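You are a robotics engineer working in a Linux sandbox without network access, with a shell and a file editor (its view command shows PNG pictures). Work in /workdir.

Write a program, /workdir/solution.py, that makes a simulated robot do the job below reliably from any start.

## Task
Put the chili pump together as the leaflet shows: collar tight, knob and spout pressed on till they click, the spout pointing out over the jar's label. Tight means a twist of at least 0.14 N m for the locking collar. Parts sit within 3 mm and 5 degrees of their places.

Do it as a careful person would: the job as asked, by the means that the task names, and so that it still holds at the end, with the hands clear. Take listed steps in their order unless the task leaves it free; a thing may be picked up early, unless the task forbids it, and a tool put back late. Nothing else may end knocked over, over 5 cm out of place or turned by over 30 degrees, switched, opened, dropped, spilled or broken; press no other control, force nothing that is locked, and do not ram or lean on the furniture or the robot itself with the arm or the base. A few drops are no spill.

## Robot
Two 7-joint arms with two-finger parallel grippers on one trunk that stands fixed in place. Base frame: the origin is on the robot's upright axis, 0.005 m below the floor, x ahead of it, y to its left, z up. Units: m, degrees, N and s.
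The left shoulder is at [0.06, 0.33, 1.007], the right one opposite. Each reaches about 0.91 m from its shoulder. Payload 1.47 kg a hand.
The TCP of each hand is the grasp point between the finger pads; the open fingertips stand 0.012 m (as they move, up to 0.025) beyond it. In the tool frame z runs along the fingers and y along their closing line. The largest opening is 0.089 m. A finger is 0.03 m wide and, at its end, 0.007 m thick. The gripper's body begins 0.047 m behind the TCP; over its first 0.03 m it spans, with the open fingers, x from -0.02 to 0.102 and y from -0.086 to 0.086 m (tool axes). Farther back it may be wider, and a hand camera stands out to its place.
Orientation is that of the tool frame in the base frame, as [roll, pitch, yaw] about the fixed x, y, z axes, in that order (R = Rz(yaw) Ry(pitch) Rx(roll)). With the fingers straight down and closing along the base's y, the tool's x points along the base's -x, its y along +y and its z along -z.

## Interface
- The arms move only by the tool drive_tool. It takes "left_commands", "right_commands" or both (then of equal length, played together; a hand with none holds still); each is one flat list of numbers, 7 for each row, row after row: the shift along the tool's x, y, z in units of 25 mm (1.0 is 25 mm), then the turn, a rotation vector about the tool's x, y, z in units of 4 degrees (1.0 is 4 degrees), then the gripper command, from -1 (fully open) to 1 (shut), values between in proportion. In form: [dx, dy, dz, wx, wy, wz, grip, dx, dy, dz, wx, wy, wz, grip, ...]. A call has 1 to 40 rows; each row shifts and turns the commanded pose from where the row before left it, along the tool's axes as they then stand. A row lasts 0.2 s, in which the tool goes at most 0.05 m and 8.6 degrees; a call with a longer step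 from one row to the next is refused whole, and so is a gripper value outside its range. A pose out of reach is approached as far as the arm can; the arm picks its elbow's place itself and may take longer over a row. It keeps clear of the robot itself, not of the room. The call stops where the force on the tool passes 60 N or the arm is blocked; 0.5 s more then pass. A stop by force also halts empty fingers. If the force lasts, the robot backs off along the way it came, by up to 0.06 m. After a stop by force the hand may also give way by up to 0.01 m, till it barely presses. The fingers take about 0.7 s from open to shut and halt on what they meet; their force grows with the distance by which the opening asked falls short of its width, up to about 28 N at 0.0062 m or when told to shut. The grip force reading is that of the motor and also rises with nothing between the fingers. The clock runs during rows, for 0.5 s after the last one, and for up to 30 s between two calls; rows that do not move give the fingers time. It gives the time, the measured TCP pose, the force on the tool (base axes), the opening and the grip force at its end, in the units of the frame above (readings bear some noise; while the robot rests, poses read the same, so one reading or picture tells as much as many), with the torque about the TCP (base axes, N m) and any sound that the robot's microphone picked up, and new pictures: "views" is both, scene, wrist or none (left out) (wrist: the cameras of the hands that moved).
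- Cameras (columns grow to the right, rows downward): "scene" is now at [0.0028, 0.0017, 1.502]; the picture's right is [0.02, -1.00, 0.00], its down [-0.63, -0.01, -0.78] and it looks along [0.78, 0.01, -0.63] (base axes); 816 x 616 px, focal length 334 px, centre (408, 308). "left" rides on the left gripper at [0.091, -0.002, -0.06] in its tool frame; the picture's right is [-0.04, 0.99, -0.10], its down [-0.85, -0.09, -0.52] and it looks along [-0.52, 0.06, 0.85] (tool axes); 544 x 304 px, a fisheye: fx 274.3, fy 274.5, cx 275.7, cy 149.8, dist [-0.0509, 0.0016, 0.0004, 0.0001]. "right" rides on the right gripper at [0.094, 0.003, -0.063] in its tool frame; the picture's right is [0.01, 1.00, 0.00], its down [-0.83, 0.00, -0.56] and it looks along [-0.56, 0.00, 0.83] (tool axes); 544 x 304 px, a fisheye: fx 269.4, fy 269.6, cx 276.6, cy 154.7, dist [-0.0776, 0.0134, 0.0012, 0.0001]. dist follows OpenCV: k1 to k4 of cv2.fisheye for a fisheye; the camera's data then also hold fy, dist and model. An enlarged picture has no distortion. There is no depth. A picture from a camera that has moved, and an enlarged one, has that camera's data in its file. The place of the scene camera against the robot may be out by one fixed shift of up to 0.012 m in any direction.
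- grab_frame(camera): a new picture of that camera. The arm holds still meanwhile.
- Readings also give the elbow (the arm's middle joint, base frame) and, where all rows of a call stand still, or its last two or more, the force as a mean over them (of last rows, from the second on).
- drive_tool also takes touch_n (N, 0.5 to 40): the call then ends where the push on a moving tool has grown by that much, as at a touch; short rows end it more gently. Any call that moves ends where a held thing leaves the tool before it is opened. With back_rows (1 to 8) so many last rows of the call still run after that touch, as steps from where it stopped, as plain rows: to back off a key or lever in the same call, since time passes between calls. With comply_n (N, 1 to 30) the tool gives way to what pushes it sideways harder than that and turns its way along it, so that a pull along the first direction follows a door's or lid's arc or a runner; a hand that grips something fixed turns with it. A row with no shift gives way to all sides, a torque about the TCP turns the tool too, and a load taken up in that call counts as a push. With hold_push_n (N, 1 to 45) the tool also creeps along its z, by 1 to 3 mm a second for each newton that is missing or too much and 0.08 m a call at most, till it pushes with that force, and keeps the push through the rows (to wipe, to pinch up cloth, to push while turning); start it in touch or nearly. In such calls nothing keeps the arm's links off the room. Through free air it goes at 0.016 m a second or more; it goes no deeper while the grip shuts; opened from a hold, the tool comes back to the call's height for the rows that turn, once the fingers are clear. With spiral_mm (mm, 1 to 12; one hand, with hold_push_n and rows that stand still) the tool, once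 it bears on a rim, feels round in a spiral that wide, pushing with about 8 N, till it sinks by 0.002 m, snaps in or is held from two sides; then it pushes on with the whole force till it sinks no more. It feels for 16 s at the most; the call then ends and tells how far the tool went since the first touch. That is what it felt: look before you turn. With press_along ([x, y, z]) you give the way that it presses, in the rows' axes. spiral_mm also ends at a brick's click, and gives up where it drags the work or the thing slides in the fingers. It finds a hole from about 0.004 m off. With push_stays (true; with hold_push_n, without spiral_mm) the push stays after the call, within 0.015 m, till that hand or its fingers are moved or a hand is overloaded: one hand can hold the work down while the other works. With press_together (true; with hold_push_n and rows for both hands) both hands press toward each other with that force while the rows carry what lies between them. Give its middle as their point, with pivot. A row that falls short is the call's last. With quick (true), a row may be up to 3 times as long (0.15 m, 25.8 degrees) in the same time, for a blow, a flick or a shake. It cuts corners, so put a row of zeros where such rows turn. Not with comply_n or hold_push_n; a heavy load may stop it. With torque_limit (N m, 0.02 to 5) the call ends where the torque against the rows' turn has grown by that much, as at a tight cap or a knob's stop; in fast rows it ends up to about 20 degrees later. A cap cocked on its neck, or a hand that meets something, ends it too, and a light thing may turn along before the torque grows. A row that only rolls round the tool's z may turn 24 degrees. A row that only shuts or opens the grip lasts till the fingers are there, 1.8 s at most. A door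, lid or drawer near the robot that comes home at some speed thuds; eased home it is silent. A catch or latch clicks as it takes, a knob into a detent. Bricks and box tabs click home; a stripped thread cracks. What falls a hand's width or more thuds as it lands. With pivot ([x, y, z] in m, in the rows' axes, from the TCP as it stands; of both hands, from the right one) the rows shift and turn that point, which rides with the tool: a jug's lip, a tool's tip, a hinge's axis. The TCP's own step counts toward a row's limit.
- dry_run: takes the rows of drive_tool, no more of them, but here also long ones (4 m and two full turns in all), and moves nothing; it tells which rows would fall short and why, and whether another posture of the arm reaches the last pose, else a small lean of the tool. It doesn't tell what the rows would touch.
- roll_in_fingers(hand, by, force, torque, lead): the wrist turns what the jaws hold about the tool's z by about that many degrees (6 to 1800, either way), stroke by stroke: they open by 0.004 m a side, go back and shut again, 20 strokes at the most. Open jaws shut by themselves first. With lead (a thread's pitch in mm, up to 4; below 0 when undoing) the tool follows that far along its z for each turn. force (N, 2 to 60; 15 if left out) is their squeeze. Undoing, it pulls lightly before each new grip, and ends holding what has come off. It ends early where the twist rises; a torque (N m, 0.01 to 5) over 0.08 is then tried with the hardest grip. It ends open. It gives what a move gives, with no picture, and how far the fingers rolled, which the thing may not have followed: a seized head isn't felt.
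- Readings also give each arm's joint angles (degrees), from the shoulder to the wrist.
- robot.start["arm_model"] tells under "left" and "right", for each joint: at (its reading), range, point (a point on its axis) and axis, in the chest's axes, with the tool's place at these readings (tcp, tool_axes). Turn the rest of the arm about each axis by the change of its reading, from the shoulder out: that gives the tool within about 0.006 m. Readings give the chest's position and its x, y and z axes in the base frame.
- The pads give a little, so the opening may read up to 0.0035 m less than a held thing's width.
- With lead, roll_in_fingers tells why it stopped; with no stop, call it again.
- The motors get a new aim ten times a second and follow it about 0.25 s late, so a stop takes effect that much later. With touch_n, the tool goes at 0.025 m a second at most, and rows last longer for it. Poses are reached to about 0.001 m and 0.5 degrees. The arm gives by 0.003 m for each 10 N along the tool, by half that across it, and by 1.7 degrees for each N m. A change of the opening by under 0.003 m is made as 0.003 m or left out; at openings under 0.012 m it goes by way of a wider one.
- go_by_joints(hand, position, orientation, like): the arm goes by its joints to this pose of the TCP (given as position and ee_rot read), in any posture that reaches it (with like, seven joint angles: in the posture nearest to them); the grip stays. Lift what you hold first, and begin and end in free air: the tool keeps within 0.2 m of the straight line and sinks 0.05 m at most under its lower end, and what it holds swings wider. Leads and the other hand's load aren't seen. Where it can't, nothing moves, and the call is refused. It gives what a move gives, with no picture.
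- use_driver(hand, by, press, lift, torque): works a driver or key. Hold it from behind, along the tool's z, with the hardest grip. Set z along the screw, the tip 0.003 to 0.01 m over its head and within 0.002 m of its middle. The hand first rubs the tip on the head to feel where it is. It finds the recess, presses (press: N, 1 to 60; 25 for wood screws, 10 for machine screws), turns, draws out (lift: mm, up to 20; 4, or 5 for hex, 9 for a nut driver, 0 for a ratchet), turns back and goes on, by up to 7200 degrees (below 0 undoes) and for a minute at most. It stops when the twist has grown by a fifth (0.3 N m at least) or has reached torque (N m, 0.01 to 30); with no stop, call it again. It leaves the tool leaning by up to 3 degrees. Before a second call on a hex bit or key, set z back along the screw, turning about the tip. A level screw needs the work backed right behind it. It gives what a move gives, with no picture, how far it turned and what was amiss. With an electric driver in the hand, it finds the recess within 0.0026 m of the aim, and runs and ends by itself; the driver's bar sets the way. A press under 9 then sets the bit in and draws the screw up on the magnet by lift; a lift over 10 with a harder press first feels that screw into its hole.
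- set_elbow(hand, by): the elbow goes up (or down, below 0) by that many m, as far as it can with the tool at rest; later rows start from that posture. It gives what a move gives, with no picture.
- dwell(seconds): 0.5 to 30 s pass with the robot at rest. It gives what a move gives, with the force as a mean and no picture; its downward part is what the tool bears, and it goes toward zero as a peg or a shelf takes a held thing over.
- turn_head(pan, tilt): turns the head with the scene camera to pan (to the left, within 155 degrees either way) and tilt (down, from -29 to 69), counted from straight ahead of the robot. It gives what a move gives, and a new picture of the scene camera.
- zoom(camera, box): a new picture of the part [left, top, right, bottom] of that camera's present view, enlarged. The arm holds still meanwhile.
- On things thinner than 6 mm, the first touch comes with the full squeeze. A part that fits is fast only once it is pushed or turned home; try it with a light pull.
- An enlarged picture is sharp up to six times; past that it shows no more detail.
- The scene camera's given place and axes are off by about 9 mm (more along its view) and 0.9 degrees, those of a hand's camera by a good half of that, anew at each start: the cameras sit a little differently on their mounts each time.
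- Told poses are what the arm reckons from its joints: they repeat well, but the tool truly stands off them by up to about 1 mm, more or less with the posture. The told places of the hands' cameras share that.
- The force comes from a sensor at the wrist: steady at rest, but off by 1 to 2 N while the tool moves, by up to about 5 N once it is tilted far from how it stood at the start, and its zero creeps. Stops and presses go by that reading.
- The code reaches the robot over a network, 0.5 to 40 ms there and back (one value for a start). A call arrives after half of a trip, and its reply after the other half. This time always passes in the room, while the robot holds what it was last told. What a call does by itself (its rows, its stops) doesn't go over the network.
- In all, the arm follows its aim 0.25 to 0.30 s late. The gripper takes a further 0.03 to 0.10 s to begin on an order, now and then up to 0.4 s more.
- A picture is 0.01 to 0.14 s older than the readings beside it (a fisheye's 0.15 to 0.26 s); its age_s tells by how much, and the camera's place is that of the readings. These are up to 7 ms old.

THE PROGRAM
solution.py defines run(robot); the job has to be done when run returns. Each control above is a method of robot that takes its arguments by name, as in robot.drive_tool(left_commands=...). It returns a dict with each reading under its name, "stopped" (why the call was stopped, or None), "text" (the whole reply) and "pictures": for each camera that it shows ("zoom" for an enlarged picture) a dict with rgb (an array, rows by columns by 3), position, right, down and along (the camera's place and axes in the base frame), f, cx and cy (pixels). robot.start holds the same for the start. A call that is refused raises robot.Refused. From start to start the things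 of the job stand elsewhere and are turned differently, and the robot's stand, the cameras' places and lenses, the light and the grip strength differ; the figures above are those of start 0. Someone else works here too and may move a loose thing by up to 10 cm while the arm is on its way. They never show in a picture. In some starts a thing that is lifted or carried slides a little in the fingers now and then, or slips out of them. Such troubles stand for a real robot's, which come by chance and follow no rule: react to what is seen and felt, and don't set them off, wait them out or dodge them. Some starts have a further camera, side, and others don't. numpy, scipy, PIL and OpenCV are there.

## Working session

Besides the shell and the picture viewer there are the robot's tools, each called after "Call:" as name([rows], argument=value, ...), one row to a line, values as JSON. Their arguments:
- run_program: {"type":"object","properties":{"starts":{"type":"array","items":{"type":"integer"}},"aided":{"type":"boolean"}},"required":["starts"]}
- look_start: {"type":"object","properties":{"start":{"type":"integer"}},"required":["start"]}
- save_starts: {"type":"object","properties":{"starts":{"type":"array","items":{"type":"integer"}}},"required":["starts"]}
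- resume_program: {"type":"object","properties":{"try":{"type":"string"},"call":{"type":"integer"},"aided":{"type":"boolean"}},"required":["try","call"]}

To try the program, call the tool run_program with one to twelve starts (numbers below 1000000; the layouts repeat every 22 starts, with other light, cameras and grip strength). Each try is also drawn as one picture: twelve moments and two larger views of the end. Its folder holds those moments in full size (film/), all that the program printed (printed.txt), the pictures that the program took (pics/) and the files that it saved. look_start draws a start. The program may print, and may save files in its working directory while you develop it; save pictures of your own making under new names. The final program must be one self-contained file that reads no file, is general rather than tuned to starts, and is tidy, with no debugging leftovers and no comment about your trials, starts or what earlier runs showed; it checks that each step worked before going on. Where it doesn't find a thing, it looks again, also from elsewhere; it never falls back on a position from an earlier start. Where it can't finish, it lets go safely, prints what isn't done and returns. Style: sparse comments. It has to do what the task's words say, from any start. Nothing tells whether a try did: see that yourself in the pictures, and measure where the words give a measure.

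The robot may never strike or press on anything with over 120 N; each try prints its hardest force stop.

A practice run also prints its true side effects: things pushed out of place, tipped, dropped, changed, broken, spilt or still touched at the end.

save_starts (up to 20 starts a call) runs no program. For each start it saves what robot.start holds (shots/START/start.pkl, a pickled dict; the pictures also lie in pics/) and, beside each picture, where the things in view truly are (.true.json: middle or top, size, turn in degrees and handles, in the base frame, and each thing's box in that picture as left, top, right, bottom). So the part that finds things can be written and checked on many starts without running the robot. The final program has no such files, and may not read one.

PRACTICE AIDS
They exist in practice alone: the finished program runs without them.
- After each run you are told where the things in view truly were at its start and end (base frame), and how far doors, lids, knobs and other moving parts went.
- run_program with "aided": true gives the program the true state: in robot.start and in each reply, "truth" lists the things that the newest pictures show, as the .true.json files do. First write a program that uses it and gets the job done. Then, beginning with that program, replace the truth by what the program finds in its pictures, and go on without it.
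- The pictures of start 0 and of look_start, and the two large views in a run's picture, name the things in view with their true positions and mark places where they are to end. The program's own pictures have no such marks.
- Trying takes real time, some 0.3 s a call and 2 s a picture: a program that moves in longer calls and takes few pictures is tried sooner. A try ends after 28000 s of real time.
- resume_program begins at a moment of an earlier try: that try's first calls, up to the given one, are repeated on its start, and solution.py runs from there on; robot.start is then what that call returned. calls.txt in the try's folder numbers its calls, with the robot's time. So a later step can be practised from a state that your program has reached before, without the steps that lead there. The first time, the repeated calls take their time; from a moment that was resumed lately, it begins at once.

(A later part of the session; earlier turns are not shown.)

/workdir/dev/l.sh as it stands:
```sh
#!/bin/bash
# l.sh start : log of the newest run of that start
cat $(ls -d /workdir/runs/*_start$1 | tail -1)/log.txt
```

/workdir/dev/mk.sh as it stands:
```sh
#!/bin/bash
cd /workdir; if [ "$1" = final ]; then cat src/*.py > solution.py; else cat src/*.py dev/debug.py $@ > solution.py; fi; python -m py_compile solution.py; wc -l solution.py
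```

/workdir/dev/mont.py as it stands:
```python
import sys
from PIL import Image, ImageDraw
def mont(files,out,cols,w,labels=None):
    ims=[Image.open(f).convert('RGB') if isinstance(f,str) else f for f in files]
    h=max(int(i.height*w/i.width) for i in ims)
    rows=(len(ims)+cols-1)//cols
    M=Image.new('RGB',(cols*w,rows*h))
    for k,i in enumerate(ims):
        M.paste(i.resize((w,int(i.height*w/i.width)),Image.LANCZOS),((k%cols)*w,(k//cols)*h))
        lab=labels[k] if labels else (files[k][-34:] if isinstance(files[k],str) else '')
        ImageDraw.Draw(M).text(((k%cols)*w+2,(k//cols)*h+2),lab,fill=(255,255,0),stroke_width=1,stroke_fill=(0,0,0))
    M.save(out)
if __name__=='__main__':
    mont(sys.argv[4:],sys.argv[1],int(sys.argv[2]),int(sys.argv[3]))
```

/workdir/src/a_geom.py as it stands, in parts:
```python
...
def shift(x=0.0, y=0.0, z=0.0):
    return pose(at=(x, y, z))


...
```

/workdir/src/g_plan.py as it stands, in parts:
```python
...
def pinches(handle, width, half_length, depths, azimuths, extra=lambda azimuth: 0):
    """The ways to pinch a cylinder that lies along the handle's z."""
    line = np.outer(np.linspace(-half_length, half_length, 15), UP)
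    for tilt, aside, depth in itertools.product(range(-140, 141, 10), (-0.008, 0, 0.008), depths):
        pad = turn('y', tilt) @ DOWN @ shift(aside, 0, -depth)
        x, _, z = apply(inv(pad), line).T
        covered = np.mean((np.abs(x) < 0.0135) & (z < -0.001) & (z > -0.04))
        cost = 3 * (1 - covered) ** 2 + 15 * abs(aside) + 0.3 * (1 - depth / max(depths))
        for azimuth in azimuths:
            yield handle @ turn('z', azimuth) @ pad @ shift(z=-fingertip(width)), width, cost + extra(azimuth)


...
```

```bash
cd /workdir; cat src/j_job.py; cat dev/t2.py dev/lib.py
```

```text
# ---------------------------------------------------------------- the job

TIGHT = 0.24  # N m, safely over what is asked
# How hard a held part is pushed in, and how far above its place it may come to rest.
PUSHES = {'body': (5, 0.002), 'plunger': (16, 0.002), 'collar': (6, 0.008), 'knob': (20, 0.007), 'spout': (10, 0.008)}


class Load:
    def __init__(self, arm, name, grasp, width):
        self.arm, self.name, self.grasp, self.width = arm, name, grasp, width


class Job:
    def __init__(self, robot):
        self.rig, self.world = Rig(robot), World()
        self.eyes, self.planner = Eyes(self.rig, self.world), Planner(self.world)
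        self.load = None
        self.parked = set(self.rig.arms)
        self.fast = set()  # the parts that have clicked or are screwed tight

    # ------------------------------------------------------------ getting about

    def travel(self, arm, goal):
        rig, load = self.rig, self.load
        other = next(other for other in rig.arms if other is not arm)
        self.park(other)
        self.parked.discard(arm)
        if norm(arm.posture(rig.tool(arm))[0] - rig.reading(arm, 'elbow')) > 0.05:
            rig.call('set_elbow', hand=arm.name, by=0.2)
        things = [*self.world.besides(load and load.name), rig.links(other),
                  Thing('gripper', rig.gripper(other).shape, rig.tool(other))]
        points = rig.gripper(arm).points
        if load:
            points = np.vstack([points, apply(inv(load.grasp), SHAPES[load.name].points)])
        tools = self.planner.way(arm, rig.tool(arm), goal, points, things, load.grasp if load and load.name == 'body' else DOWN)
        time = np.linspace(0, 1, len(tools) // 3 + 2)
        stopped = rig.drive(arm, tools[np.round((len(tools) - 1) * time ** 2 * (3 - 2 * time)).astype(int)])
        self.feel_load()
        if stopped:
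            raise Trouble(stopped)
        if norm(rig.tool(arm)[:3, 3] - goal[:3, 3]) > 0.002:
            rig.move(arm, goal)

    def park(self, *arms):
        for arm in arms:
            if arm not in self.parked and not (self.load and self.load.arm is arm):
                self.travel(arm, arm.rest)
                self.parked.add(arm)

    def prepare(self):
        rig, eyes = self.rig, self.eyes
        for arm in rig.arms:
            unwind = -np.sign(rig.reading(arm, 'joint angles')[6]) * arm.roll_sign
            rig.move(arm, rig.tool(arm) @ turn('z', 60 * unwind))
            self.parked.discard(arm)
            self.park(arm)
            if not eyes.calibrate_hand(arm):
                rig.move(arm, arm.rest @ turn('y', 20))
                eyes.calibrate_hand(arm)
                rig.move(arm, arm.rest)
        for y in (0, 0.3, -0.3):
            rig.turn_head(np.mean([arm.shoulder for arm in rig.arms], axis=0) + (0.6, y, -0.2))
            if eyes.find_board() and eyes.survey():
                return
        raise Trouble('the parts board was not found')

    # ------------------------------------------------------------ keeping track of things

    def peek(self, point):
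        """Brings a free hand's camera over a point."""
        options = []
        for arm in self.rig.arms if not self.load else ():
            toward = turn('z', heading(point - arm.shoulder))
            for lean, spin in itertools.product((0, 20, 40), spins(range(-135, 136, 45))):
                turned = toward @ turn('y', -lean) @ DOWN @ spin
                camera = turned @ self.rig.mounts[arm.name]
                tool = shift(*point - camera[:3, 3] - 0.42 * camera[:3, 2]) @ turned
                options.append((arm.strain(tool) + angle(camera[:3, 2], -UP) / 10, arm, tool))
        for cost, arm, tool in sorted(options, key=lambda option: option[0])[:3]:
            if np.isfinite(cost):
                with contextlib.suppress(Trouble):
                    return self.travel(arm, tool)

    def searches(self, name, hint):
        """Ever wider searches: near the hint, on top of the jar, all over the table, and from above."""
        world, seek = self.world, self.eyes.seek
        hint, board = np.r_[hint[:2], world.level], world.things.get('board')
        yield seek(name, hint, 0.25, True)
        yield seek(name, hint, 0.25, False)
        if 'jar' in world.things:
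            top = world.things['jar'].point((0, 0, JAR_HEIGHT + 0.003))
            yield from (seek(name, top, 0.12, usual, top[2] - 0.02 * (name == 'body')) for usual in (False, True))
        for place, usual in itertools.product(((0.05, -0.4, 0), (0.05, 0.45, 0), (0.35, 0, 0)), (True, False)):
            yield seek(name, (board.at if board else hint) + place, 0.25, usual)
        for thing in (world.things[other] for other in ('jar', 'board') if other in world.things):
            behind = thing.at + 0.08 * unit(thing.at * [1, 1, 0])
            self.peek(behind)
            yield from (seek(name, behind, 0.2, usual) for usual in (True, False))

    def discover(self, name, hint, patience=None):
        best = (0, None)
        for guess in itertools.islice(self.searches(name, hint), patience):
            best = max(best, guess, key=lambda guess: guess[0])
            if best[0] > SURE:
                break
        return best[1] if best[0] > LIKELY else None

    def find(self, name):
        """Makes sure of where a loose thing is now."""
        world = self.world
        if self.eyes.confirm(name):
            return
        self.park(*self.rig.arms)
        if self.eyes.confirm(name):
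            return
        thing = self.discover(name, (world.things.pop(name, None) or world.things['board']).middle)
        if not thing:
            raise Trouble(f'the {name} was not found')
        world.things[name] = thing

    def find_pump(self):
        """Makes sure of where the jar is, with the parts that are in it."""
        world, eyes = self.world, self.eyes
        if not world.fitted:
            self.find('jar')
            for side in (0.15, -0.15, 0):
                if eyes.read_label():
                    return
                self.peek(world.things['jar'].point((0, side, 0)))
            raise Trouble('the label was not seen')
        if not eyes.confirm('body'):
            self.park(*self.rig.arms)
            if not eyes.confirm('body'):
                last = {name: world.things.pop(name) for name in ('jar', *world.fitted)}
                pump = self.discover('pump', last['jar'].at)
                world.things.update(last)
                if not pump:
                    raise Trouble('the jar was not found')
                world.things.update(jar=make('jar', pump.pose), body=make('body', pump.pose @ SEATS['body']))
                eyes.confirm('body')
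        world.things['jar'] = make('jar', world.things['body'].pose @ inv(SEATS['body']))
        world.reseat()

    # ------------------------------------------------------------ holding

    def feel_load(self):
        load = self.load
        if load:
            self.world.things[load.name] = make(load.name, self.rig.tool(load.arm) @ inv(load.grasp))
            if self.rig.width(load.arm) < min(load.width - 0.005, 0.012):
                self.load = None
                raise Trouble(f'the {load.name} is not in the fingers')

    def held(self):
        """The held part, free to have slid and swung between the pads."""
        self.feel_load()
        part = self.world.things[self.load.name]
        part.doubt, part.doubt_axes = (0.006, 0.0003, 0.006, 0.7, 8, 0.7), self.rig.tool(self.load.arm)[:3, :3]
        return part

    def look_at_load(self):
        load, part = self.load, self.held()
        tool, views, best = self.rig.tool(load.arm), self.eyes.close_views(part), (0, None)
        pads = tool @ shift(z=fingertip(load.width) - 0.012)
        for swung in sorted(range(-90, 91, 10), key=abs):
            guess = copy.copy(part)
            guess.pose = pads @ turn('y', swung) @ inv(pads) @ part.pose
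            score = trial(guess, views, self.world.besides(), (0.012, 0.006, 0.003, 0.0015, 0.0008)[part.name != 'body':])
            best = max(best, (score, guess), key=lambda guess: guess[0])
            if score > SURE:
                break
        if best[0] > LIKELY:
            load.grasp = inv(best[1].pose) @ tool
        self.feel_load()

    def close_on(self, arm, tool, width):
        if self.rig.creep(arm, tool, 5) > 0.0035:
            self.withdraw(arm, width)
            raise Trouble('the fingers met something on their way')
        self.rig.grip(arm, 0)
        if not -0.0045 < self.rig.width(arm) - width < 0.0025:
            self.withdraw(arm, width)
            raise Trouble('the grip is not as wide as the part')

    def withdraw(self, arm, width):
        self.rig.grip(arm, max(width, self.rig.width(arm) - 0.008) + SPARE)
        self.load = None
        self.rig.drive(arm, straight(self.rig.tool(arm), backed(self.rig.tool(arm)), 0.012))

    def take(self, name):
        world, rig = self.world, self.rig
        for _ in range(4):
            arm, tool, width = self.planner.pick(rig.arms, name)
            planned = world.things[name].pose
            grasp = inv(planned) @ tool
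            rig.grip(arm, width + SPARE)
            self.travel(arm, backed(tool))
            for thing in world.besides(name, 'leaflet', *world.fitted):
                if thing.distance(tool[None, :3, 3])[0] < 0.06:
                    self.eyes.confirm(thing.name)
            self.find(name)
            tool = world.things[name].pose @ grasp
            if gap(name, planned, world.things[name].pose) < 0.01 and self.planner.best(name, tool[None], np.zeros(1), [width])[0]:
                rig.move(arm, backed(tool, 0.035))
                self.close_on(arm, tool, width)
                self.load = Load(arm, name, grasp, width)
                return
        raise Trouble(f'the {name} cannot be gripped')

    def lift(self):
        load, part = self.load, self.held()
        if not self.world.entered(load.name):
            self.rig.drive(load.arm, straight(self.rig.tool(load.arm), lifted(part) @ load.grasp, 0.008, 3))
        self.look_at_load()

    def set_down(self, tool):
        """Sets the held part on the table, as it was planned to lie there."""
        load = self.load
        lying = tool @ inv(load.grasp)
        self.travel(load.arm, shift(z=LIFT) @ tool)
        self.look_at_load()
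        self.rig.drive(load.arm, straight(self.rig.tool(load.arm), shift(z=0.015) @ lying @ load.grasp))
        self.rig.creep(load.arm, shift(z=-0.008) @ lying @ load.grasp, 4)

    def align(self, yaw, height):
        """Brings the held part over its place, judging both in the same pictures; gives the tool pose at that place."""
        world, rig, load = self.world, self.rig, self.load
        for _ in range(3):
            part, base = self.held(), copy.copy(world.things['jar' if load.name == 'body' else 'body'])
            base.doubt = doubt_of('jar')
            mouth = apply(world.seat(load.name), UP * ENTRY[load.name])
            views = rig.shoot(mouth, 0.14 if load.name == 'body' else 0.085)
            fit([part, base], views, (0.006, 0.003, 0.0015, 0.0008, 0.0005), world.besides(base.name, part.name))
            if agreement(base, views, world.besides()) < LIKELY:
                return None
            world.things[base.name] = base
            world.reseat()
            if agreement(part, views, world.besides()) > LIKELY:
                load.grasp = inv(part.pose) @ rig.tool(load.arm)
            else:
                self.look_at_load()
            home = world.seat(load.name) @ turn('z', yaw) @ load.grasp
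            hover = shift(z=height) @ home
            if load.name in ('collar', 'knob'):
                rod = world.things['plunger']
                rod.doubt = (0.0003, 0.0003, 0.002, 0.7, 0.7, 0)
                trial(rod, views, world.besides(), (0.002, 0.001, 0.0005))
                hover = shift(*(rod.point(0.1 * UP) - world.seat('knob')[:3, 3])[:2]) @ hover
            error = offset(hover, rig.tool(load.arm))
            if norm(error[:2]) > 0.0004 or np.degrees(norm(error[3:])) > 0.6:
                rig.drive(load.arm, straight(rig.tool(load.arm), hover))
            if norm(error[:2]) < 0.0015 and np.degrees(norm(error[3:])) < 2:
                return home

    def sink(self, home):
        """Lowers the held part into its place, feeling for the way in where it bears on a rim."""
        rig, arm, name = self.rig, self.load.arm, self.load.name
        force, proud = PUSHES[name]
        for attempt in range(3):
            if attempt:
                rig.rows(arm, np.zeros((4, 6)), hold_push_n=8, spiral_mm=3, press_along=rig.downward(arm).tolist())
                home = shift(*(rig.tool(arm) - home)[:2, 3]) @ home
            for push in (4, force):
                rig.creep(arm, shift(z=-0.004 - 0.0003 * push) @ home, push)
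                high = (rig.tool(arm) - home)[2, 3]
                if high > ENTRY[name] - 0.003:
                    break
            self.feel_load()
            if high < proud:
                return True
        return False

    def deliver(self):
        world, rig, load = self.world, self.rig, self.load
        for _ in range(4):
            self.find_pump()
            tool, on_pump = self.planner.place(rig.arms, load)
            if not on_pump:
                return self.set_down(tool)
            yaw, rise = heading((inv(world.seat(load.name)) @ tool @ inv(load.grasp))[:3, 0]), world.rise(load.name)
            if not world.entered(load.name):
                self.travel(load.arm, shift(z=rise) @ tool)
            home = self.align(yaw, rise)
            if home is not None and load.name == 'body' and rig.creep(load.arm, shift(z=0.016) @ home, 5) < 0.004:
                home = self.align(yaw, 0.014)
            if home is not None:
                clicks = rig.clicks
                if self.sink(home):
                    return self.fast.add(load.name) if rig.clicks > clicks and load.name != 'collar' else None
                rig.move(load.arm, shift(z=0.012) @ rig.tool(load.arm))
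                self.feel_load()
        raise Trouble(f'the {load.name} does not go into its place')

    # ------------------------------------------------------------ making fast

    def stroke(self, name, grasps, sweeps):
        """The arm, the grasp and the part's spin at its start that are best for turning it by one of the sweeps."""
        part, choices = self.world.things[name], []
        for arm, (sweep, bonus) in itertools.product(self.rig.arms, sweeps.items()):
            starts = twins(name, part.pose)
            stages = [self.planner.costs(arm, name, starts @ spin, grasps, 0)
                      for spin in spins(np.linspace(0, sweep, int(abs(sweep)) // 30 + 2))]
            cost = np.mean([cost for _, cost in stages], axis=0) - bonus
            index, total = self.planner.best(name, stages[0][0], cost, grasps.widths)
            if index:
                choices.append((total, arm, inv(part.pose) @ stages[0][0][index], grasps.widths[index[1]], sweep))
        if not choices:
            raise Trouble(f'no hand can turn the {name}')
        return min(choices, key=lambda choice: choice[0])[1:]

    def twist(self, arm, centre, degrees, pace, **options):
        """Turns the hand about the upright through a point; tells how far it went and whether it stopped."""
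        start = self.rig.tool(arm)
        count = int(abs(degrees) / pace) + 1
        step = np.r_[0, 0, 0, np.radians(degrees / count) * start[2, :3]]
        if 'hold_push_n' in options:
            options['press_along'] = self.rig.downward(arm).tolist()
        stopped = self.rig.rows(arm, [step] * count, pivot=apply(inv(start), centre).tolist(), **options)
        return heading((self.rig.tool(arm) @ inv(start))[:3, 0]), stopped

    def tighten(self):
        """Screws the collar down. Bearing on it keeps the jar from turning along."""
        world, rig = self.world, self.rig
        world.things['collar'].pose = shift(z=world.misfit('collar')[1]) @ world.seat('collar')
        arm, grasp, width, sweep = self.stroke('collar', grasps_of('collar'), {-165: 1, -105: 0.6, -60: 0, -30: -2})
        rig.grip(arm, width + SPARE)
        self.travel(arm, backed(world.things['collar'].pose @ grasp))
        grasp, high = pose(world.things['collar'].pose[:3, :3]) @ grasp, world.misfit('collar')[1]
        for _ in range(int(2000 / -sweep)):
            if not self.eyes.confirm('body'):
                break
            centre = world.seat('collar')[:3, 3] + high * UP
            self.close_on(arm, shift(*centre) @ grasp, width)
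            turned, stopped = self.twist(arm, centre, sweep, 7, hold_push_n=10, torque_limit=0.12)
            if stopped:
                more, stopped = self.twist(arm, centre, max(sweep - turned - 10, -60), 1.5, hold_push_n=18, torque_limit=TIGHT)
                turned += more
            high = max(high + turned / 360 * 0.002, 0)
            rig.grip(arm, width + SPARE)
            if stopped:
                self.fast.add('collar')
                break
            self.twist(arm, centre, -turned, 8)
        self.withdraw(arm, width)

    def swivel(self):
        """Turns the spout on its nipple till it points out over the label."""
        world, rig = self.world, self.rig
        _, high, _, yaw = world.misfit('spout')
        world.things['spout'].pose = world.seat('spout') @ shift(z=high) @ turn('z', yaw)
        arm, grasp, width, _ = self.stroke('spout', grasps_of('spout'), {-yaw: 0})
        rig.grip(arm, width + SPARE)
        self.travel(arm, backed(world.things['spout'].pose @ grasp))
        if self.eyes.confirm('body') and self.eyes.confirm('spout'):
            _, high, _, yaw = world.misfit('spout')
            self.close_on(arm, world.seat('spout') @ shift(z=high) @ turn('z', yaw) @ grasp, width)
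            for _ in range(3):
                self.twist(arm, world.seat('spout')[:3, 3], -yaw, 5)
                world.things['spout'].pose = world.seat('spout') @ shift(z=high)
                if not (self.eyes.confirm('body') and self.eyes.confirm('spout')) or abs(yaw := world.misfit('spout')[3]) < 1:
                    break
            self.withdraw(arm, width)

    def press(self, name):
        """Presses a part home with the shut fingertips."""
        world, rig, choices = self.world, self.rig, []
        crown = {'plunger': (0, 0, 0.1), 'knob': (0, 0, 0.023), 'spout': (0, -0.011, 0.061)}[name]
        pokes = Grasps([(shift(*crown) @ spin @ turn('y', tilt) @ DOWN @ shift(z=-fingertip(0)), -SPARE, abs(tilt) / 15)
                        for tilt in range(-28, 29, 7) for spin in spins(range(0, 360, 30))])
        for arm in rig.arms:
            tools, cost = self.planner.costs(arm, name, world.things[name].pose[None], pokes, 0)
            index, total = self.planner.best(name, tools, cost, pokes.widths)
            if index:
                choices.append((total, arm, pokes.poses[index[1]]))
        if not choices:
            raise Trouble(f'no hand can press the {name}')
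        _, arm, poke = min(choices, key=lambda choice: choice[0])
        rig.grip(arm, 0)
        self.travel(arm, shift(z=0.025) @ levelled(world.things[name].pose) @ poke)
        if self.eyes.confirm(name):
            touching, clicks = levelled(world.things[name].pose) @ poke, rig.clicks
            rig.move(arm, shift(z=0.006) @ touching)
            rig.creep(arm, shift(z=-0.01) @ touching, 4)
            for force in (15, 30, 45) if name != 'plunger' else (20,):
                if rig.clicks == clicks:
                    rig.rows(arm, np.zeros((6, 6)), hold_push_n=force, press_along=rig.downward(arm).tolist())
            rig.drive(arm, straight(rig.tool(arm), shift(z=0.04) @ rig.tool(arm), 0.008))
            self.fast.add(name)

    # ------------------------------------------------------------ the steps

    def advance(self, name):
        """Does the next thing that a part needs; tells whether it needs nothing more."""
        world = self.world
        self.find_pump()
        self.find(name)
        sideways, high, tilt, yaw = world.misfit(name)
        if not world.entered(name) or name == 'body' and (max(sideways, high) > 0.003 or max(tilt, abs(yaw)) > 3):
            self.fast.discard(name)
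            self.take(name)
            self.lift()
            self.deliver()
            self.feel_load()
            self.withdraw(self.load.arm, self.load.width)
        elif name == 'spout' and abs(yaw) > 2.5:
            self.swivel()
        elif name == 'collar' and (name not in self.fast or high > 0.002):
            self.tighten()
        elif name != 'body' and (high > 0.002 or name != 'plunger' and name not in self.fast):
            self.press(name)
        else:
            return True
        return False

    def let_go(self):
        """Puts down whatever is held, on a free spot if there is a way to one."""
        with contextlib.suppress(Trouble):
            if self.load and not self.world.entered(self.load.name):
                self.set_down(self.planner.lay_aside(self.load))
        if self.load:
            arm, width = self.load.arm, self.load.width
            self.rig.creep(arm, shift(z=self.world.level - self.rig.tool(arm)[2, 3]) @ self.rig.tool(arm), 4)
            with contextlib.suppress(Trouble):
                self.feel_load()
            self.withdraw(arm, width)

    def install(self, name):
        for _ in range(14):
            try:
                if self.advance(name):
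                    return self.world.fitted.append(name)
            except Trouble as trouble:
                print(f'{name}: {trouble}')
                self.let_go()
        raise Trouble(f'the {name} could not be fitted')

    def assemble(self):
        self.prepare()
        for name in ORDER:
            thing = self.discover(name, self.world.things['board'].at, 2)
            if thing:
                self.world.things[name] = thing
        for name in ORDER:
            self.install(name)


def run(robot):
    job = Job(robot)
    try:
        job.assemble()
    except Trouble as trouble:
        print(f'Stopped: {trouble}.')
    with contextlib.suppress(Trouble):
        job.park(*job.rig.arms)
    missing = [name for name in ORDER if name not in job.world.fitted]
    print('Not done: ' + ', '.join(missing) + '.' if missing else 'The pump is put together.')
from lib import *
import time
def world(s):
    T=truth(s); W=World(); W.level=T['jar']['foot_top_z'][0]
    for n in ('jar','body','plunger','collar','knob','board'):
        if n in T: W.things[n]=make(n,shift(*T[n]['centre'][:2],T[n]['foot_top_z'][0])@turn('z',T[n]['yaw']))
    W.things['spout']=make('spout',shift(*T['spout']['centre'][:2],W.level)@resting(SHAPES['spout'],turn('z',s*77)@ON_ITS_SIDE[s%2]))
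    W.table=ConvexHull([(.47,-.7),(.47,.7),(1.2,.7),(1.2,-.7)]).equations; W.room=ConvexHull([(0,-.7),(0,.7),(1.2,.7),(1.2,-.7)]).equations
    return W
def pz(T): return f"{T[:3,3].round(3)} lean {angle(T[:3,2],-UP):.0f}@{heading(T[:3,2]):.0f}"
if __name__=='__main__':
  for n in ORDER: t0=time.time(); print(n,len(grasps_of(n).poses),round(time.time()-t0,1))
  for s in map(int,sys.argv[1:]):
    d=pickle.load(open(f'../shots/{s}/start.pkl','rb')); arms=[Arm(h,d) for h in ('left','right')]; W=world(s); P=Planner(W)
    for n in ORDER:
        t0=time.time(); out=''
        try:
          for k in range(3):
            arm,tool,w=P.pick(arms,n); L=Load(arm,n,inv(W.things[n].pose)@tool,w); t2,on=P.place(arms,L)
            out+=f" | {arm.name} {pz(tool)} -> {pz(t2)}"; W.things[n].pose=t2@inv(L.grasp)
            if on: break
        except Trouble as e: out+=' FAIL '+str(e)
        print(s,n,out,f'{time.time()-t0:.1f}s'); W.things[n].pose=W.seat(n); W.fitted.append(n)
import glob,pickle,json,sys,os
for f in sorted(glob.glob('/workdir/src/*.py')): exec(compile(open(f).read(),f,'exec'))
from PIL import Image
sys.path.insert(0,'/workdir/dev')
from mont import mont
np.set_printoptions(precision=4,suppress=True,linewidth=170)
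def campose(c):
    U,_,V=np.linalg.svd(np.array([c['right'],c['down'],c['along']]).T); return pose(U@V,c['position'])
def loadlog(d):
    L=pickle.load(open(d+'/log.pkl','rb'))
    for c in L: c['rgb']=cv2.imdecode(c['rgb'],1)
    return L
def draw(view,things,others=(),k=1):
    im=cv2.resize(view.rgb,None,fx=k,fy=k,interpolation=cv2.INTER_CUBIC)
    for t in things:
        _,_,px,n,_=view.trace(t,[*things,*others])
        for p in px: cv2.circle(im,tuple(int(v) for v in np.round(((p+.5)*k-.5)*16)),16,(0,255,0),-1,cv2.LINE_AA,4)
    return Image.fromarray(im)
def rundir(s): return glob.glob(f'/workdir/runs/00[345]_start{s}')[0]
def picview(f,doubt=(0,)*6):
    c=json.load(open(f.replace('.png','.json'))); c['rgb']=np.array(Image.open(f).convert('RGB'))
    return View(c,Thing('cam',None,campose(c),doubt))
def truth(s):
    T={t['name'].split()[-1]:t for f in glob.glob(f'/workdir/shots/{s}/pics/*.true.json') for t in json.load(open(f))['things']}
    if s: T.update({t['name'].split()[-1]:t for t in json.load(open(rundir(s)+'/truth.json'))})
    return T
def grid(ims,cols,f='/workdir/view/a.png',w=None):
    ims=[im if isinstance(im,Image.Image) else Image.fromarray(im) for im in ims]
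    if w: ims=[im.resize((w,int(im.size[1]*w/im.size[0])),Image.LANCZOS) for im in ims]
    a,b=max(i.size[0] for i in ims),max(i.size[1] for i in ims)
    W=Image.new('RGB',(a*cols,b*((len(ims)+cols-1)//cols)))
    for i,im in enumerate(ims): W.paste(im,(a*(i%cols),b*(i//cols)))
    W.save(f)
```

```bash
cd /workdir; dev/mk.sh
```

```text
1845 solution.py
```

Call:
run_program(starts=[11], aided=true)

```text
start 11: the program ran to its end; ended at 1014 s after 953 calls; force stops 0; side effects: none; picture: runs/016_start11/film.png
truly, at the start (base frame, m): pump jar middle [0.625, 0.007, 0.797], turned -54.0 degrees; pump body middle [0.573, -0.175, 0.825], turned 75.0 degrees; pump plunger middle [0.602, -0.278, 0.794], turned 100.0 degrees; locking collar middle [0.476, -0.275, 0.754], turned -22.0 degrees; plunger knob middle [0.473, -0.342, 0.756], turned 34.0 degrees; pump spout middle [0.664, -0.391, 0.743], turned 15.0 degrees; pump parts board middle [0.561, -0.249, 0.752], turned -101.0 degrees
truly, at the end (base frame, m): pump jar middle [0.625, 0.007, 0.797], turned -54.0 degrees; pump body middle [0.573, -0.175, 0.825], turned 76.0 degrees; pump plunger middle [0.602, -0.278, 0.794], turned 100.0 degrees; locking collar middle [0.476, -0.275, 0.754], turned -22.0 degrees; plunger knob middle [0.473, -0.342, 0.756], turned 34.0 degrees; pump spout middle [0.664, -0.391, 0.743], turned 15.0 degrees
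body: the grip is not as wide as the part
body: the label was not seen
body: the label was not seen
body: the label was not seen
body: the jar was not found
body: the label was not seen
body: the label was not seen
body: the label was not seen
body: the label was not seen
body: the label was not seen
body: the label was not seen
body: the label was not seen
body: the label was not seen
body: the label was not seen
Stopped: the body could not be fitted.
Not done: body, plunger, collar, knob, spout.
```

```bash
cd /workdir; dev/l.sh 11 | head -90 | cut -c1-220; ls runs/016_start11 | head -40
```

```text
   0.0  prepare 
   3.4   . l 14  [0.3889, 0.0488, 1.0667] [179.9, 0.0, -119.9] F [-0.5, 0.5, -0.4] Mz 0.0 w 0.0888
   3.4   travel left [0.3399 0.3299 1.147 ] lean 180.0@50 x@140.0
  11.9    . l 40  [0.3511, 0.2607, 1.1269] [179.8, 0.2, 75.8] F [0.0, 0.0, -0.2] Mz 0.0 w 0.0888
  16.5    . l 20  [0.3401, 0.3298, 1.1462] [-179.9, 0.1, 139.8] F [0.0, 0.3, -0.2] Mz -0.01 w 0.0888
  18.0    . l 2  [0.34, 0.3298, 1.1462] [-179.9, 0.1, 139.8] F [-0.1, 0.3, -0.3] Mz -0.01 w 0.0199
  19.4    . l 2  [0.34, 0.3298, 1.1462] [-179.9, 0.1, 139.8] F [0.2, 0.2, -0.3] Mz 0.0 w 0.0547
  20.8    . l 2  [0.34, 0.3298, 1.1462] [-179.9, 0.1, 139.8] F [-0.1, 0.1, -0.4] Mz -0.01 w 0.0888
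  20.8   calibrate_hand -> (True, array([-0.03, -0.17, -3.56, -0.36, -0.62,  0.2 ])) 0.6s
  24.6   . r 14  [0.3901, -0.2491, 1.0643] [179.9, 0.0, 119.9] F [0.1, 0.1, -0.1] Mz 0.0 w 0.0888
  24.6   travel right [ 0.3401 -0.3301  1.147 ] lean 180.0@130 x@-140.0
  25.6    . r 0 {'hand': 'right', 'by': 0.2} [0.3901, -0.2491, 1.0642] [179.9, 0.0, 120.0] F [0.5, 0.1, -0.4] Mz 0.0 w 0.0888 right hand out of reach, approached as far as the arm can: row 1
  34.2    . r 40  [0.3522, -0.3101, 1.1264] [179.9, 0.2, -75.8] F [0.0, -0.3, -0.4] Mz 0.0 w 0.0888
  38.8    . r 20  [0.3395, -0.3305, 1.1474] [180.0, 0.1, -139.8] F [0.1, 0.3, -0.5] Mz 0.0 w 0.0888
  40.3    . r 2  [0.3395, -0.3306, 1.1474] [179.9, 0.0, -140.2] F [0.0, 0.1, -0.2] Mz 0.0 w 0.0197
  41.6    . r 2  [0.3395, -0.3306, 1.1474] [179.9, 0.0, -140.2] F [-0.1, 0.3, -0.4] Mz 0.0 w 0.0547
  43.0    . r 2  [0.3395, -0.3306, 1.1474] [179.9, 0.0, -140.2] F [0.0, 0.2, 0.0] Mz 0.0 w 0.0888
  43.0   calibrate_hand -> (True, array([-1.3 ,  1.93, -0.23, -0.52, -0.7 , -0.05])) 0.6s
  44.6   . r 0 {'pan': 0.9089893834641607, 'tilt': 45.28161548692847} [0.3395, -0.3306, 1.1474] [179.9, 0.0, -140.1] F [-0.2, 0.2, 0.1] Mz 0.0 w 0.0888
  44.6    best_guess -> leaflet 1 0.57 2.1s
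  44.6    best_guess -> jar 1 0.62 1.7s
  44.6   survey -> (np.True_, np.float64(0.7348927819161852), array([ 6.  , -7.54,  0.12, -0.42, -0.02,  1.58]), ['board', 'leaflet', 'jar'], 'd001') 4.7s
  44.6  best_guess -> body 1 0.84 2.2s
  44.6  check -> body 0.87 [ 0.573  -0.1729  0.7473] lean 0.0@68 x@75.7 err [-0.   2.1  3.3] true yaw 75.0 tilt 0 d002 0.2s
  44.6  best_guess -> plunger 1 0.65 0.4s
  44.6  check -> plunger 0.85 [ 0.6049 -0.2771  0.7477] lean 2.1@166 x@-0.0 err [1.1 1.3 3.5] true yaw 100.0 tilt 0 d003 0.1s
  44.6  best_guess -> collar 1 0.87 0.6s
  44.6  check -> collar 0.93 [ 0.4785 -0.2742  0.7444] lean 0.0@43 x@-0.0 err [ 2.5  0.8 -0.1] true yaw -22.0 tilt 0 d004 0.2s
  44.6  best_guess -> knob 1 0.93 0.6s
  44.6  check -> knob 0.92 [ 0.4756 -0.3413  0.7438] lean 0.0@136 x@0.0 err [ 2.6  0.7 -1.2] true yaw 34.0 tilt 0 d005 0.2s
  44.6  best_guess -> spout 2 0.47 7.7s
  44.6  check -> spout 0.41 [ 0.5987 -0.2792  0.7586] lean 95.1@25 x@22.9 err [-50.1 151.7  12.9] true yaw 15.0 tilt 99 d006 0.1s
  44.6  best_guess -> spout 9 0.54 29.6s
  44.6  check -> spout 0.29 [ 0.9161 -0.0042  0.737 ] lean 22.6@-160 x@-86.1 err [213.2 382.2  11.2] true yaw 15.0 tilt 99 d007 0.2s
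  44.6  advance body
  44.6   check -> jar 0.44 [ 0.5677 -0.1777  0.74  ] lean 0.0@-9 x@75.4 err [ -57.3 -184.7    5.3] true yaw -54.0 tilt 0 d008 0.2s
  44.6   check -> jar 0.46 [ 0.5679 -0.1776  0.7398] lean 0.0@-19 x@75.3 err [ -57.1 -184.6    5. ] true yaw -54.0 tilt 0 d009 0.2s
  44.6   best_guess -> jar 1 0.43 4.6s
  44.6   check -> jar 0.46 [ 0.5679 -0.1777  0.7402] lean 0.0@36 x@75.6 err [ -57.1 -184.7    5.5] true yaw -54.0 tilt 0 d010 0.2s
  44.6   best_guess -> jar 0 0.00 0.2s
  44.6   best_guess -> jar 1 0.12 2.7s
  44.6   best_guess -> jar 0 0.00 0.2s
  44.6   best_guess -> jar 1 0.46 2.5s
  44.6   check -> jar 0.30 [ 0.6845 -0.0713  0.7368] lean 0.0@-40 x@126.3 err [ 59.5 -78.3   2.1] true yaw -54.0 tilt 0 d011 0.2s
  44.6   best_guess -> jar 0 0.00 0.2s
  44.6   best_guess -> jar 1 0.44 2.8s
  44.6   check -> jar 0.31 [ 0.5907 -0.1952  0.7346] lean 0.0@-143 x@165.2 err [ -34.3 -202.2   -0.2] true yaw -54.0 tilt 0 d012 0.2s
  44.6   best_guess -> jar 0 0.00 0.2s
  44.6   peek 
  44.6    travel right [ 0.6882 -0.3038  1.0513] lean 160.0@5 x@4.9
 108.1     . r 0 {'hand': 'right', 'by': 0.2} [0.3397, -0.3306, 1.1472] [179.9, 0.0, -140.1] F [0.0, 0.4, 0.2] Mz 0.0 w 0.0888 right hand out of reach, approached as far as the arm can: row 1
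 116.5     . r 39  [0.6884, -0.3028, 1.0513] [-180.0, -20.2, 5.2] F [0.6, 0.4, -0.1] Mz -0.01 w 0.0888
 116.5   best_guess -> jar 1 0.39 3.8s
 116.5   check -> jar 0.39 [ 0.5348 -0.1861  0.7461] lean 0.0@-162 x@168.6 err [ -90.2 -193.1   11.3] true yaw -54.0 tilt 0 d013 0.2s
 116.5   best_guess -> jar 0 0.00 0.3s
 116.5   peek 
 116.5    travel left [ 0.4321 -0.1309  1.0692] lean 160.0@-52 x@-52.4
 116.5     travel right [ 0.3401 -0.3301  1.147 ] lean 180.0@130 x@-140.0
 129.3      . r 39  [0.3396, -0.3288, 1.1481] [-180.0, -0.2, -140.1] F [0.2, -0.2, 0.0] Mz -0.01 w 0.0888
 130.4     . l 0 {'hand': 'left', 'by': 0.2} [0.34, 0.33, 1.1463] [-179.9, 0.1, 139.8] F [0.1, 0.1, 0.0] Mz -0.01 w 0.0888 left hand out of reach, approached as far as the arm can: row 1
 139.0     . l 40  [0.4263, -0.0946, 1.0737] [175.2, -17.8, -36.8] F [0.4, 0.4, 0.3] Mz -0.04 w 0.0888
 141.3     . l 9  [0.433, -0.1303, 1.0679] [179.8, -20.0, -52.2] F [0.3, 0.5, 0.1] Mz -0.04 w 0.0888
 141.3   check -> body 0.88 [ 0.5729 -0.173   0.7435] lean 0.0@138 x@75.6 err [-0.1  2.  -0.5] true yaw 75.0 tilt 0 d014 0.2s
 141.3   pick w014
 141.3   pick -> ('left', '[ 0.5584 -0.1287  0.909 ] lean 130.0@-104 x@75.6', np.float64(0.032)) 2.6s
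 145.7   . l 2  [0.433, -0.1302, 1.068] [179.8, -20.0, -52.2] F [0.3, 0.4, -0.1] Mz -0.03 w 0.0439
 145.7   travel left [ 0.5698 -0.0842  0.9475] lean 130.0@-104 x@75.6
 154.3    . l 40  [0.57, -0.084, 0.9976] [179.9, 49.8, 75.3] F [-0.2, 0.6, 0.0] Mz 0.04 w 0.0439
 156.6    . l 9  [0.5704, -0.0839, 0.9482] [179.8, 49.7, 75.2] F [-0.3, 0.5, 0.2] Mz 0.05 w 0.0439
 156.6   check -> jar 0.44 [ 0.5719 -0.1759  0.7337] lean 0.0@1 x@75.1 err [ -53.1 -182.9   -1. ] true yaw -54.0 tilt 0 d015 0.2s
 156.6   check -> body 0.86 [ 0.5727 -0.175   0.7438] lean 0.0@-153 x@75.4 err [-0.3 -0.  -0.2] true yaw 75.0 tilt 0 d016 0.2s
 158.4   . l 4  [0.5647, -0.1049, 0.9317] [180.0, 49.7, 75.7] F [-0.2, 0.3, 0.5] Mz 0.03 w 0.0439
 161.5   . l 13 {'touch_n': 5} [0.5584, -0.1298, 0.9097] [179.9, 50.2, 75.2] F [0.1, 0.5, 0.5] Mz 0.01 w 0.0439
 162.9   . l 2  [0.5587, -0.1294, 0.9102] [179.9, 50.2, 75.1] F [0.4, 1.8, 1.0] Mz 0.01 w 0.0
 164.2   . l 2  [0.5584, -0.1298, 0.9095] [179.8, 50.2, 75.2] F [0.6, 0.5, 0.1] Mz -0.06 w 0.0439
 165.9   . l 6  [0.5704, -0.0855, 0.948] [179.9, 50.2, 75.2] F [0.3, 0.1, 0.0] Mz -0.04 w 0.0439
 165.9   TROUBLE in advance the grip is not as wide as the part
 165.9  let_go 
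 165.9  advance body
 165.9   check -> jar 0.43 [ 0.5703 -0.1765  0.7346] lean 0.0@-6 x@76.0 err [ -54.7 -183.5   -0.1] true yaw -54.0 tilt 0 d017 0.2s
 165.9   travel left [0.3399 0.3299 1.147 ] lean 180.0@50 x@140.0
 174.1    . l 37  [0.3392, 0.33, 1.1479] [-179.7, -0.2, 140.0] F [0.4, 0.7, 0.0] Mz -0.01 w 0.0439
 174.1   check -> jar 0.51 [ 0.5655 -0.1783  0.7407] lean 0.0@52 x@76.2 err [ -59.5 -185.3    6. ] true yaw -54.0 tilt 0 d018 0.2s
 174.1   best_guess -> jar 1 0.47 5.2s
 174.1   check -> jar 0.46 [ 0.547  -0.1872  0.7348] lean 0.0@-96 x@166.1 err [ -78.  -194.2    0.1] true yaw -54.0 tilt 0 d019 0.2s
 174.1   best_guess -> jar 0 0.00 0.3s
 174.1   best_guess -> jar 1 0.13 2.9s
 174.1   best_guess -> jar 0 0.00 0.2s
 174.1   best_guess -> jar 1 0.44 2.3s
 174.1   check -> jar 0.28 [ 0.7032 -0.076   0.7372] lean 0.0@137 x@38.7 err [ 78.2 -83.    2.5] true yaw -54.0 tilt 0 d020 0.2s
calls.txt
d001_survey.jpg
d002_body.jpg
d003_plunger.jpg
d004_collar.jpg
d005_knob.jpg
d006_spout.jpg
d007_spout.jpg
d008_jar.jpg
d009_jar.jpg
d010_jar.jpg
d011_jar.jpg
d012_jar.jpg
d013_jar.jpg
d014_body.jpg
d015_jar.jpg
d016_body.jpg
d017_jar.jpg
d018_jar.jpg
d019_jar.jpg
d020_jar.jpg
d021_jar.jpg
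d022_jar.jpg
d023_jar.jpg
d024_jar.jpg
d025_jar.jpg
d026_jar.jpg
d027_jar.jpg
d028_jar.jpg
d029_jar.jpg
d030_jar.jpg
d031_jar.jpg
d032_jar.jpg
d033_jar.jpg
d034_jar.jpg
d035_jar.jpg
d036_jar.jpg
d037_jar.jpg
d038_jar.jpg
d039_jar.jpg
```

```bash
cd /workdir/runs/016_start11; python ../../dev/mont.py ../../view/a.png 1 1600 d001_survey.jpg d016_body.jpg d006_spout.jpg; ls pics | head -50; du -sh .
```

```text
000_left.json
000_left.png
000_right.json
000_right.png
000_scene.json
000_scene.png
007_zoom.json
007_zoom.png
009_zoom.json
009_zoom.png
010_zoom.json
010_zoom.png
012_zoom.json
012_zoom.png
013_zoom.json
013_zoom.png
022_zoom.json
022_zoom.png
024_zoom.json
024_zoom.png
025_zoom.json
025_zoom.png
027_zoom.json
027_zoom.png
028_zoom.json
028_zoom.png
029_scene.json
029_scene.png
030_scene.json
030_scene.png
031_zoom.json
031_zoom.png
032_scene.json
032_scene.png
033_scene.json
033_scene.png
034_zoom.json
034_zoom.png
035_zoom.json
035_zoom.png
036_zoom.json
036_zoom.png
037_scene.json
037_scene.png
038_zoom.json
038_zoom.png
039_zoom.json
039_zoom.png
040_zoom.json
040_zoom.png
329M	.
```

View /workdir/view/a.png

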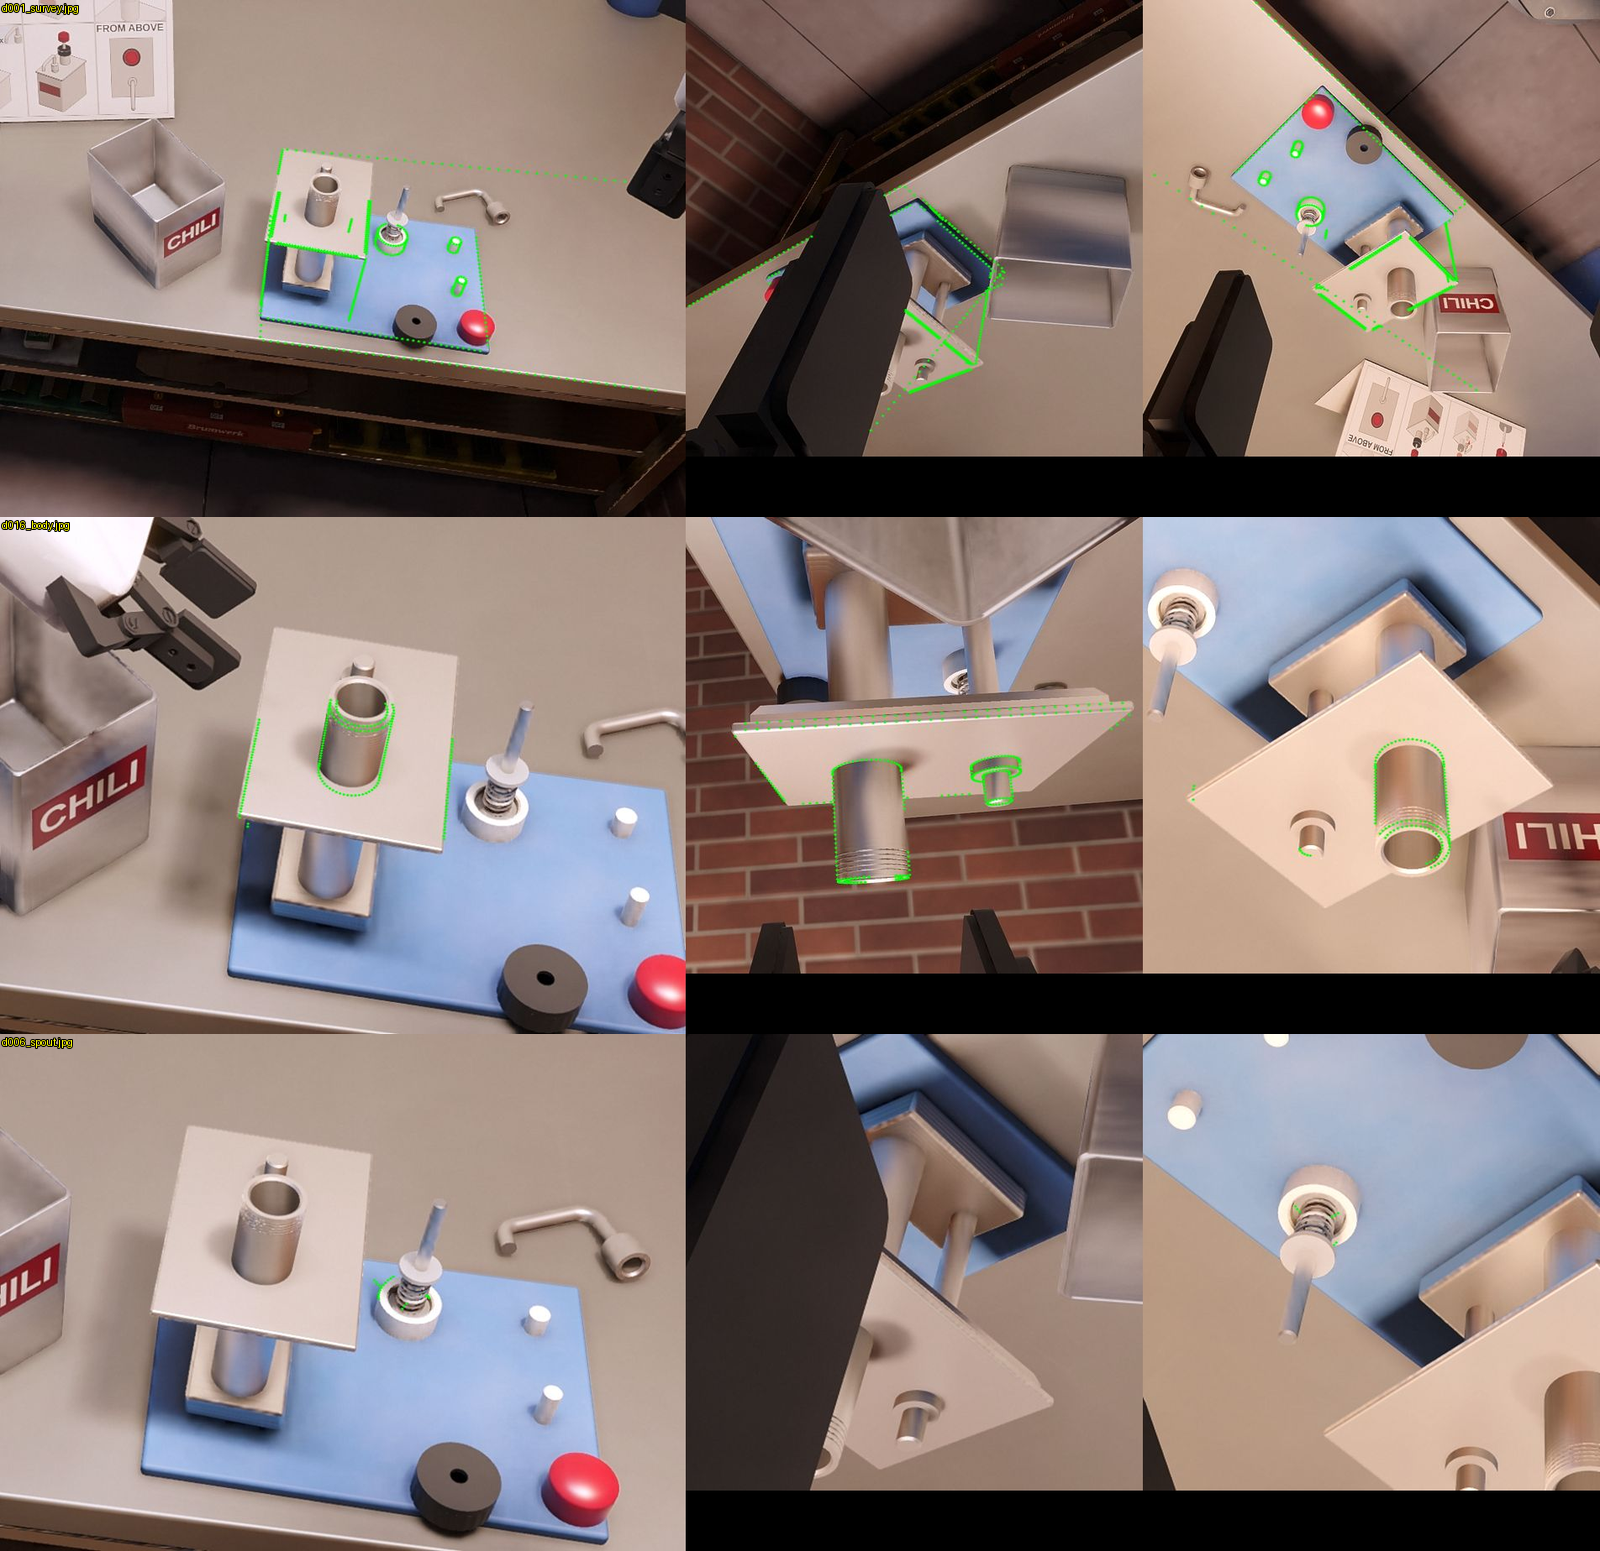

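```bash
cd /workdir; df -h . | tail -1; du -sh runs shots; rm -rf runs/016_start11/pics/[1-9]*; python - <<'E'
import re
def sub(f,a,b):
    s=open(f).read(); assert s.count(a)==1,(f,a,s.count(a)); open(f,'w').write(s.replace(a,b))
sub('src/g_plan.py',"shift(aside, 0, -depth)","shift(aside, 0, depth)")
E
cat > dev/sub.py <<'E'
import glob
def sub(f,a,b):
    f=glob.glob('/workdir/src/'+f+'*')[0] if '/' not in f else f
    s=open(f).read(); assert s.count(a)==1,(f,a,s.count(a)); open(f,'w').write(s.replace(a,b))
def redef(f,name,text):
    """replace the def of that name"""
    import ast
    f=glob.glob('/workdir/src/'+f+'*')[0]; s=open(f).read()
    n=[n for n in ast.walk(ast.parse(s)) if isinstance(n,ast.FunctionDef) and n.name==name]; assert len(n)==1,(name,len(n)); n=n[0]
    L=s.split('\n'); a=min([n.lineno]+[d.lineno for d in n.decorator_list])-1
    open(f,'w').write('\n'.join(L[:a]+(text.strip('\n').split('\n') if text else [])+L[n.end_lineno+(0 if text else 1):]))
E
cd dev; python t2.py 3 4 15 16 | cut -c1-260
```

```text
/dev/vda        252G  2.3G   79G   3% /
754M	runs
141M	shots
body 2376 2.3
plunger 257 0.1
collar 261 0.0
knob 261 0.1
spout 4698 7.2
3 body  | right [ 0.567 -0.154  0.898] lean 0@-22 -> [0.593 0.013 0.904] lean 0@10 0.3s
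3 plunger  | right [ 0.617 -0.278  0.849] lean 10@39 -> [0.592 0.011 0.967] lean 10@40 1.0s
3 collar  | right [ 0.512 -0.245  0.776] lean 0@-77 -> [0.593 0.013 0.931] lean 0@-50 0.5s
3 knob  | right [ 0.482 -0.298  0.777] lean 0@-91 -> [0.593 0.013 0.983] lean 0@-50 0.6s
3 spout  FAIL no hand can take the spout to the pump 6.3s
4 body  | left [ 0.703 -0.078  0.899] lean 40@25 -> [0.696 0.133 0.905] lean 40@-44 0.1s
4 plunger  | right [ 0.742 -0.176  0.85 ] lean 30@65 -> [0.693 0.128 0.968] lean 30@31 0.7s
4 collar  | left [ 0.685 -0.177  0.784] lean 30@-23 -> [0.696 0.13  0.939] lean 30@16 0.8s
4 knob  | right [ 0.609 -0.262  0.78 ] lean 30@70 -> [0.69  0.126 0.986] lean 30@31 0.6s
4 spout  FAIL no hand can take the spout to the pump 6.7s
15 body  | right [ 0.701 -0.152  0.901] lean 20@10 -> [0.64  0.037 0.907] lean 20@82 0.3s
15 plunger  | right [ 0.736 -0.28   0.853] lean 10@4 -> [0.639 0.037 0.971] lean 10@37 0.8s
15 collar  | right [ 0.627 -0.284  0.783] lean 10@-57 -> [0.638 0.037 0.938] lean 10@37 0.3s
15 knob  | right [ 0.627 -0.358  0.781] lean 10@68 -> [0.638 0.037 0.987] lean 10@37 0.3s
15 spout  FAIL no hand can take the spout to the pump 7.8s
16 body  | left [ 0.64  -0.096  0.898] lean 20@-72 -> [0.635 0.138 0.904] lean 20@-110 0.4s
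16 plunger  | right [ 0.752 -0.167  0.849] lean 20@38 -> [0.632 0.134 0.967] lean 20@40 0.4s
16 collar  | right [ 0.64  -0.241  0.782] lean 20@71 -> [0.636 0.137 0.937] lean 20@40 0.8s
16 knob  | right [ 0.729 -0.211  0.782] lean 20@64 -> [0.635 0.137 0.988] lean 20@40 0.4s
16 spout  | right [ 0.826 -0.282  0.772] lean 29@-28 -> [0.684 0.097 0.894] lean 70@70 0.1s
```

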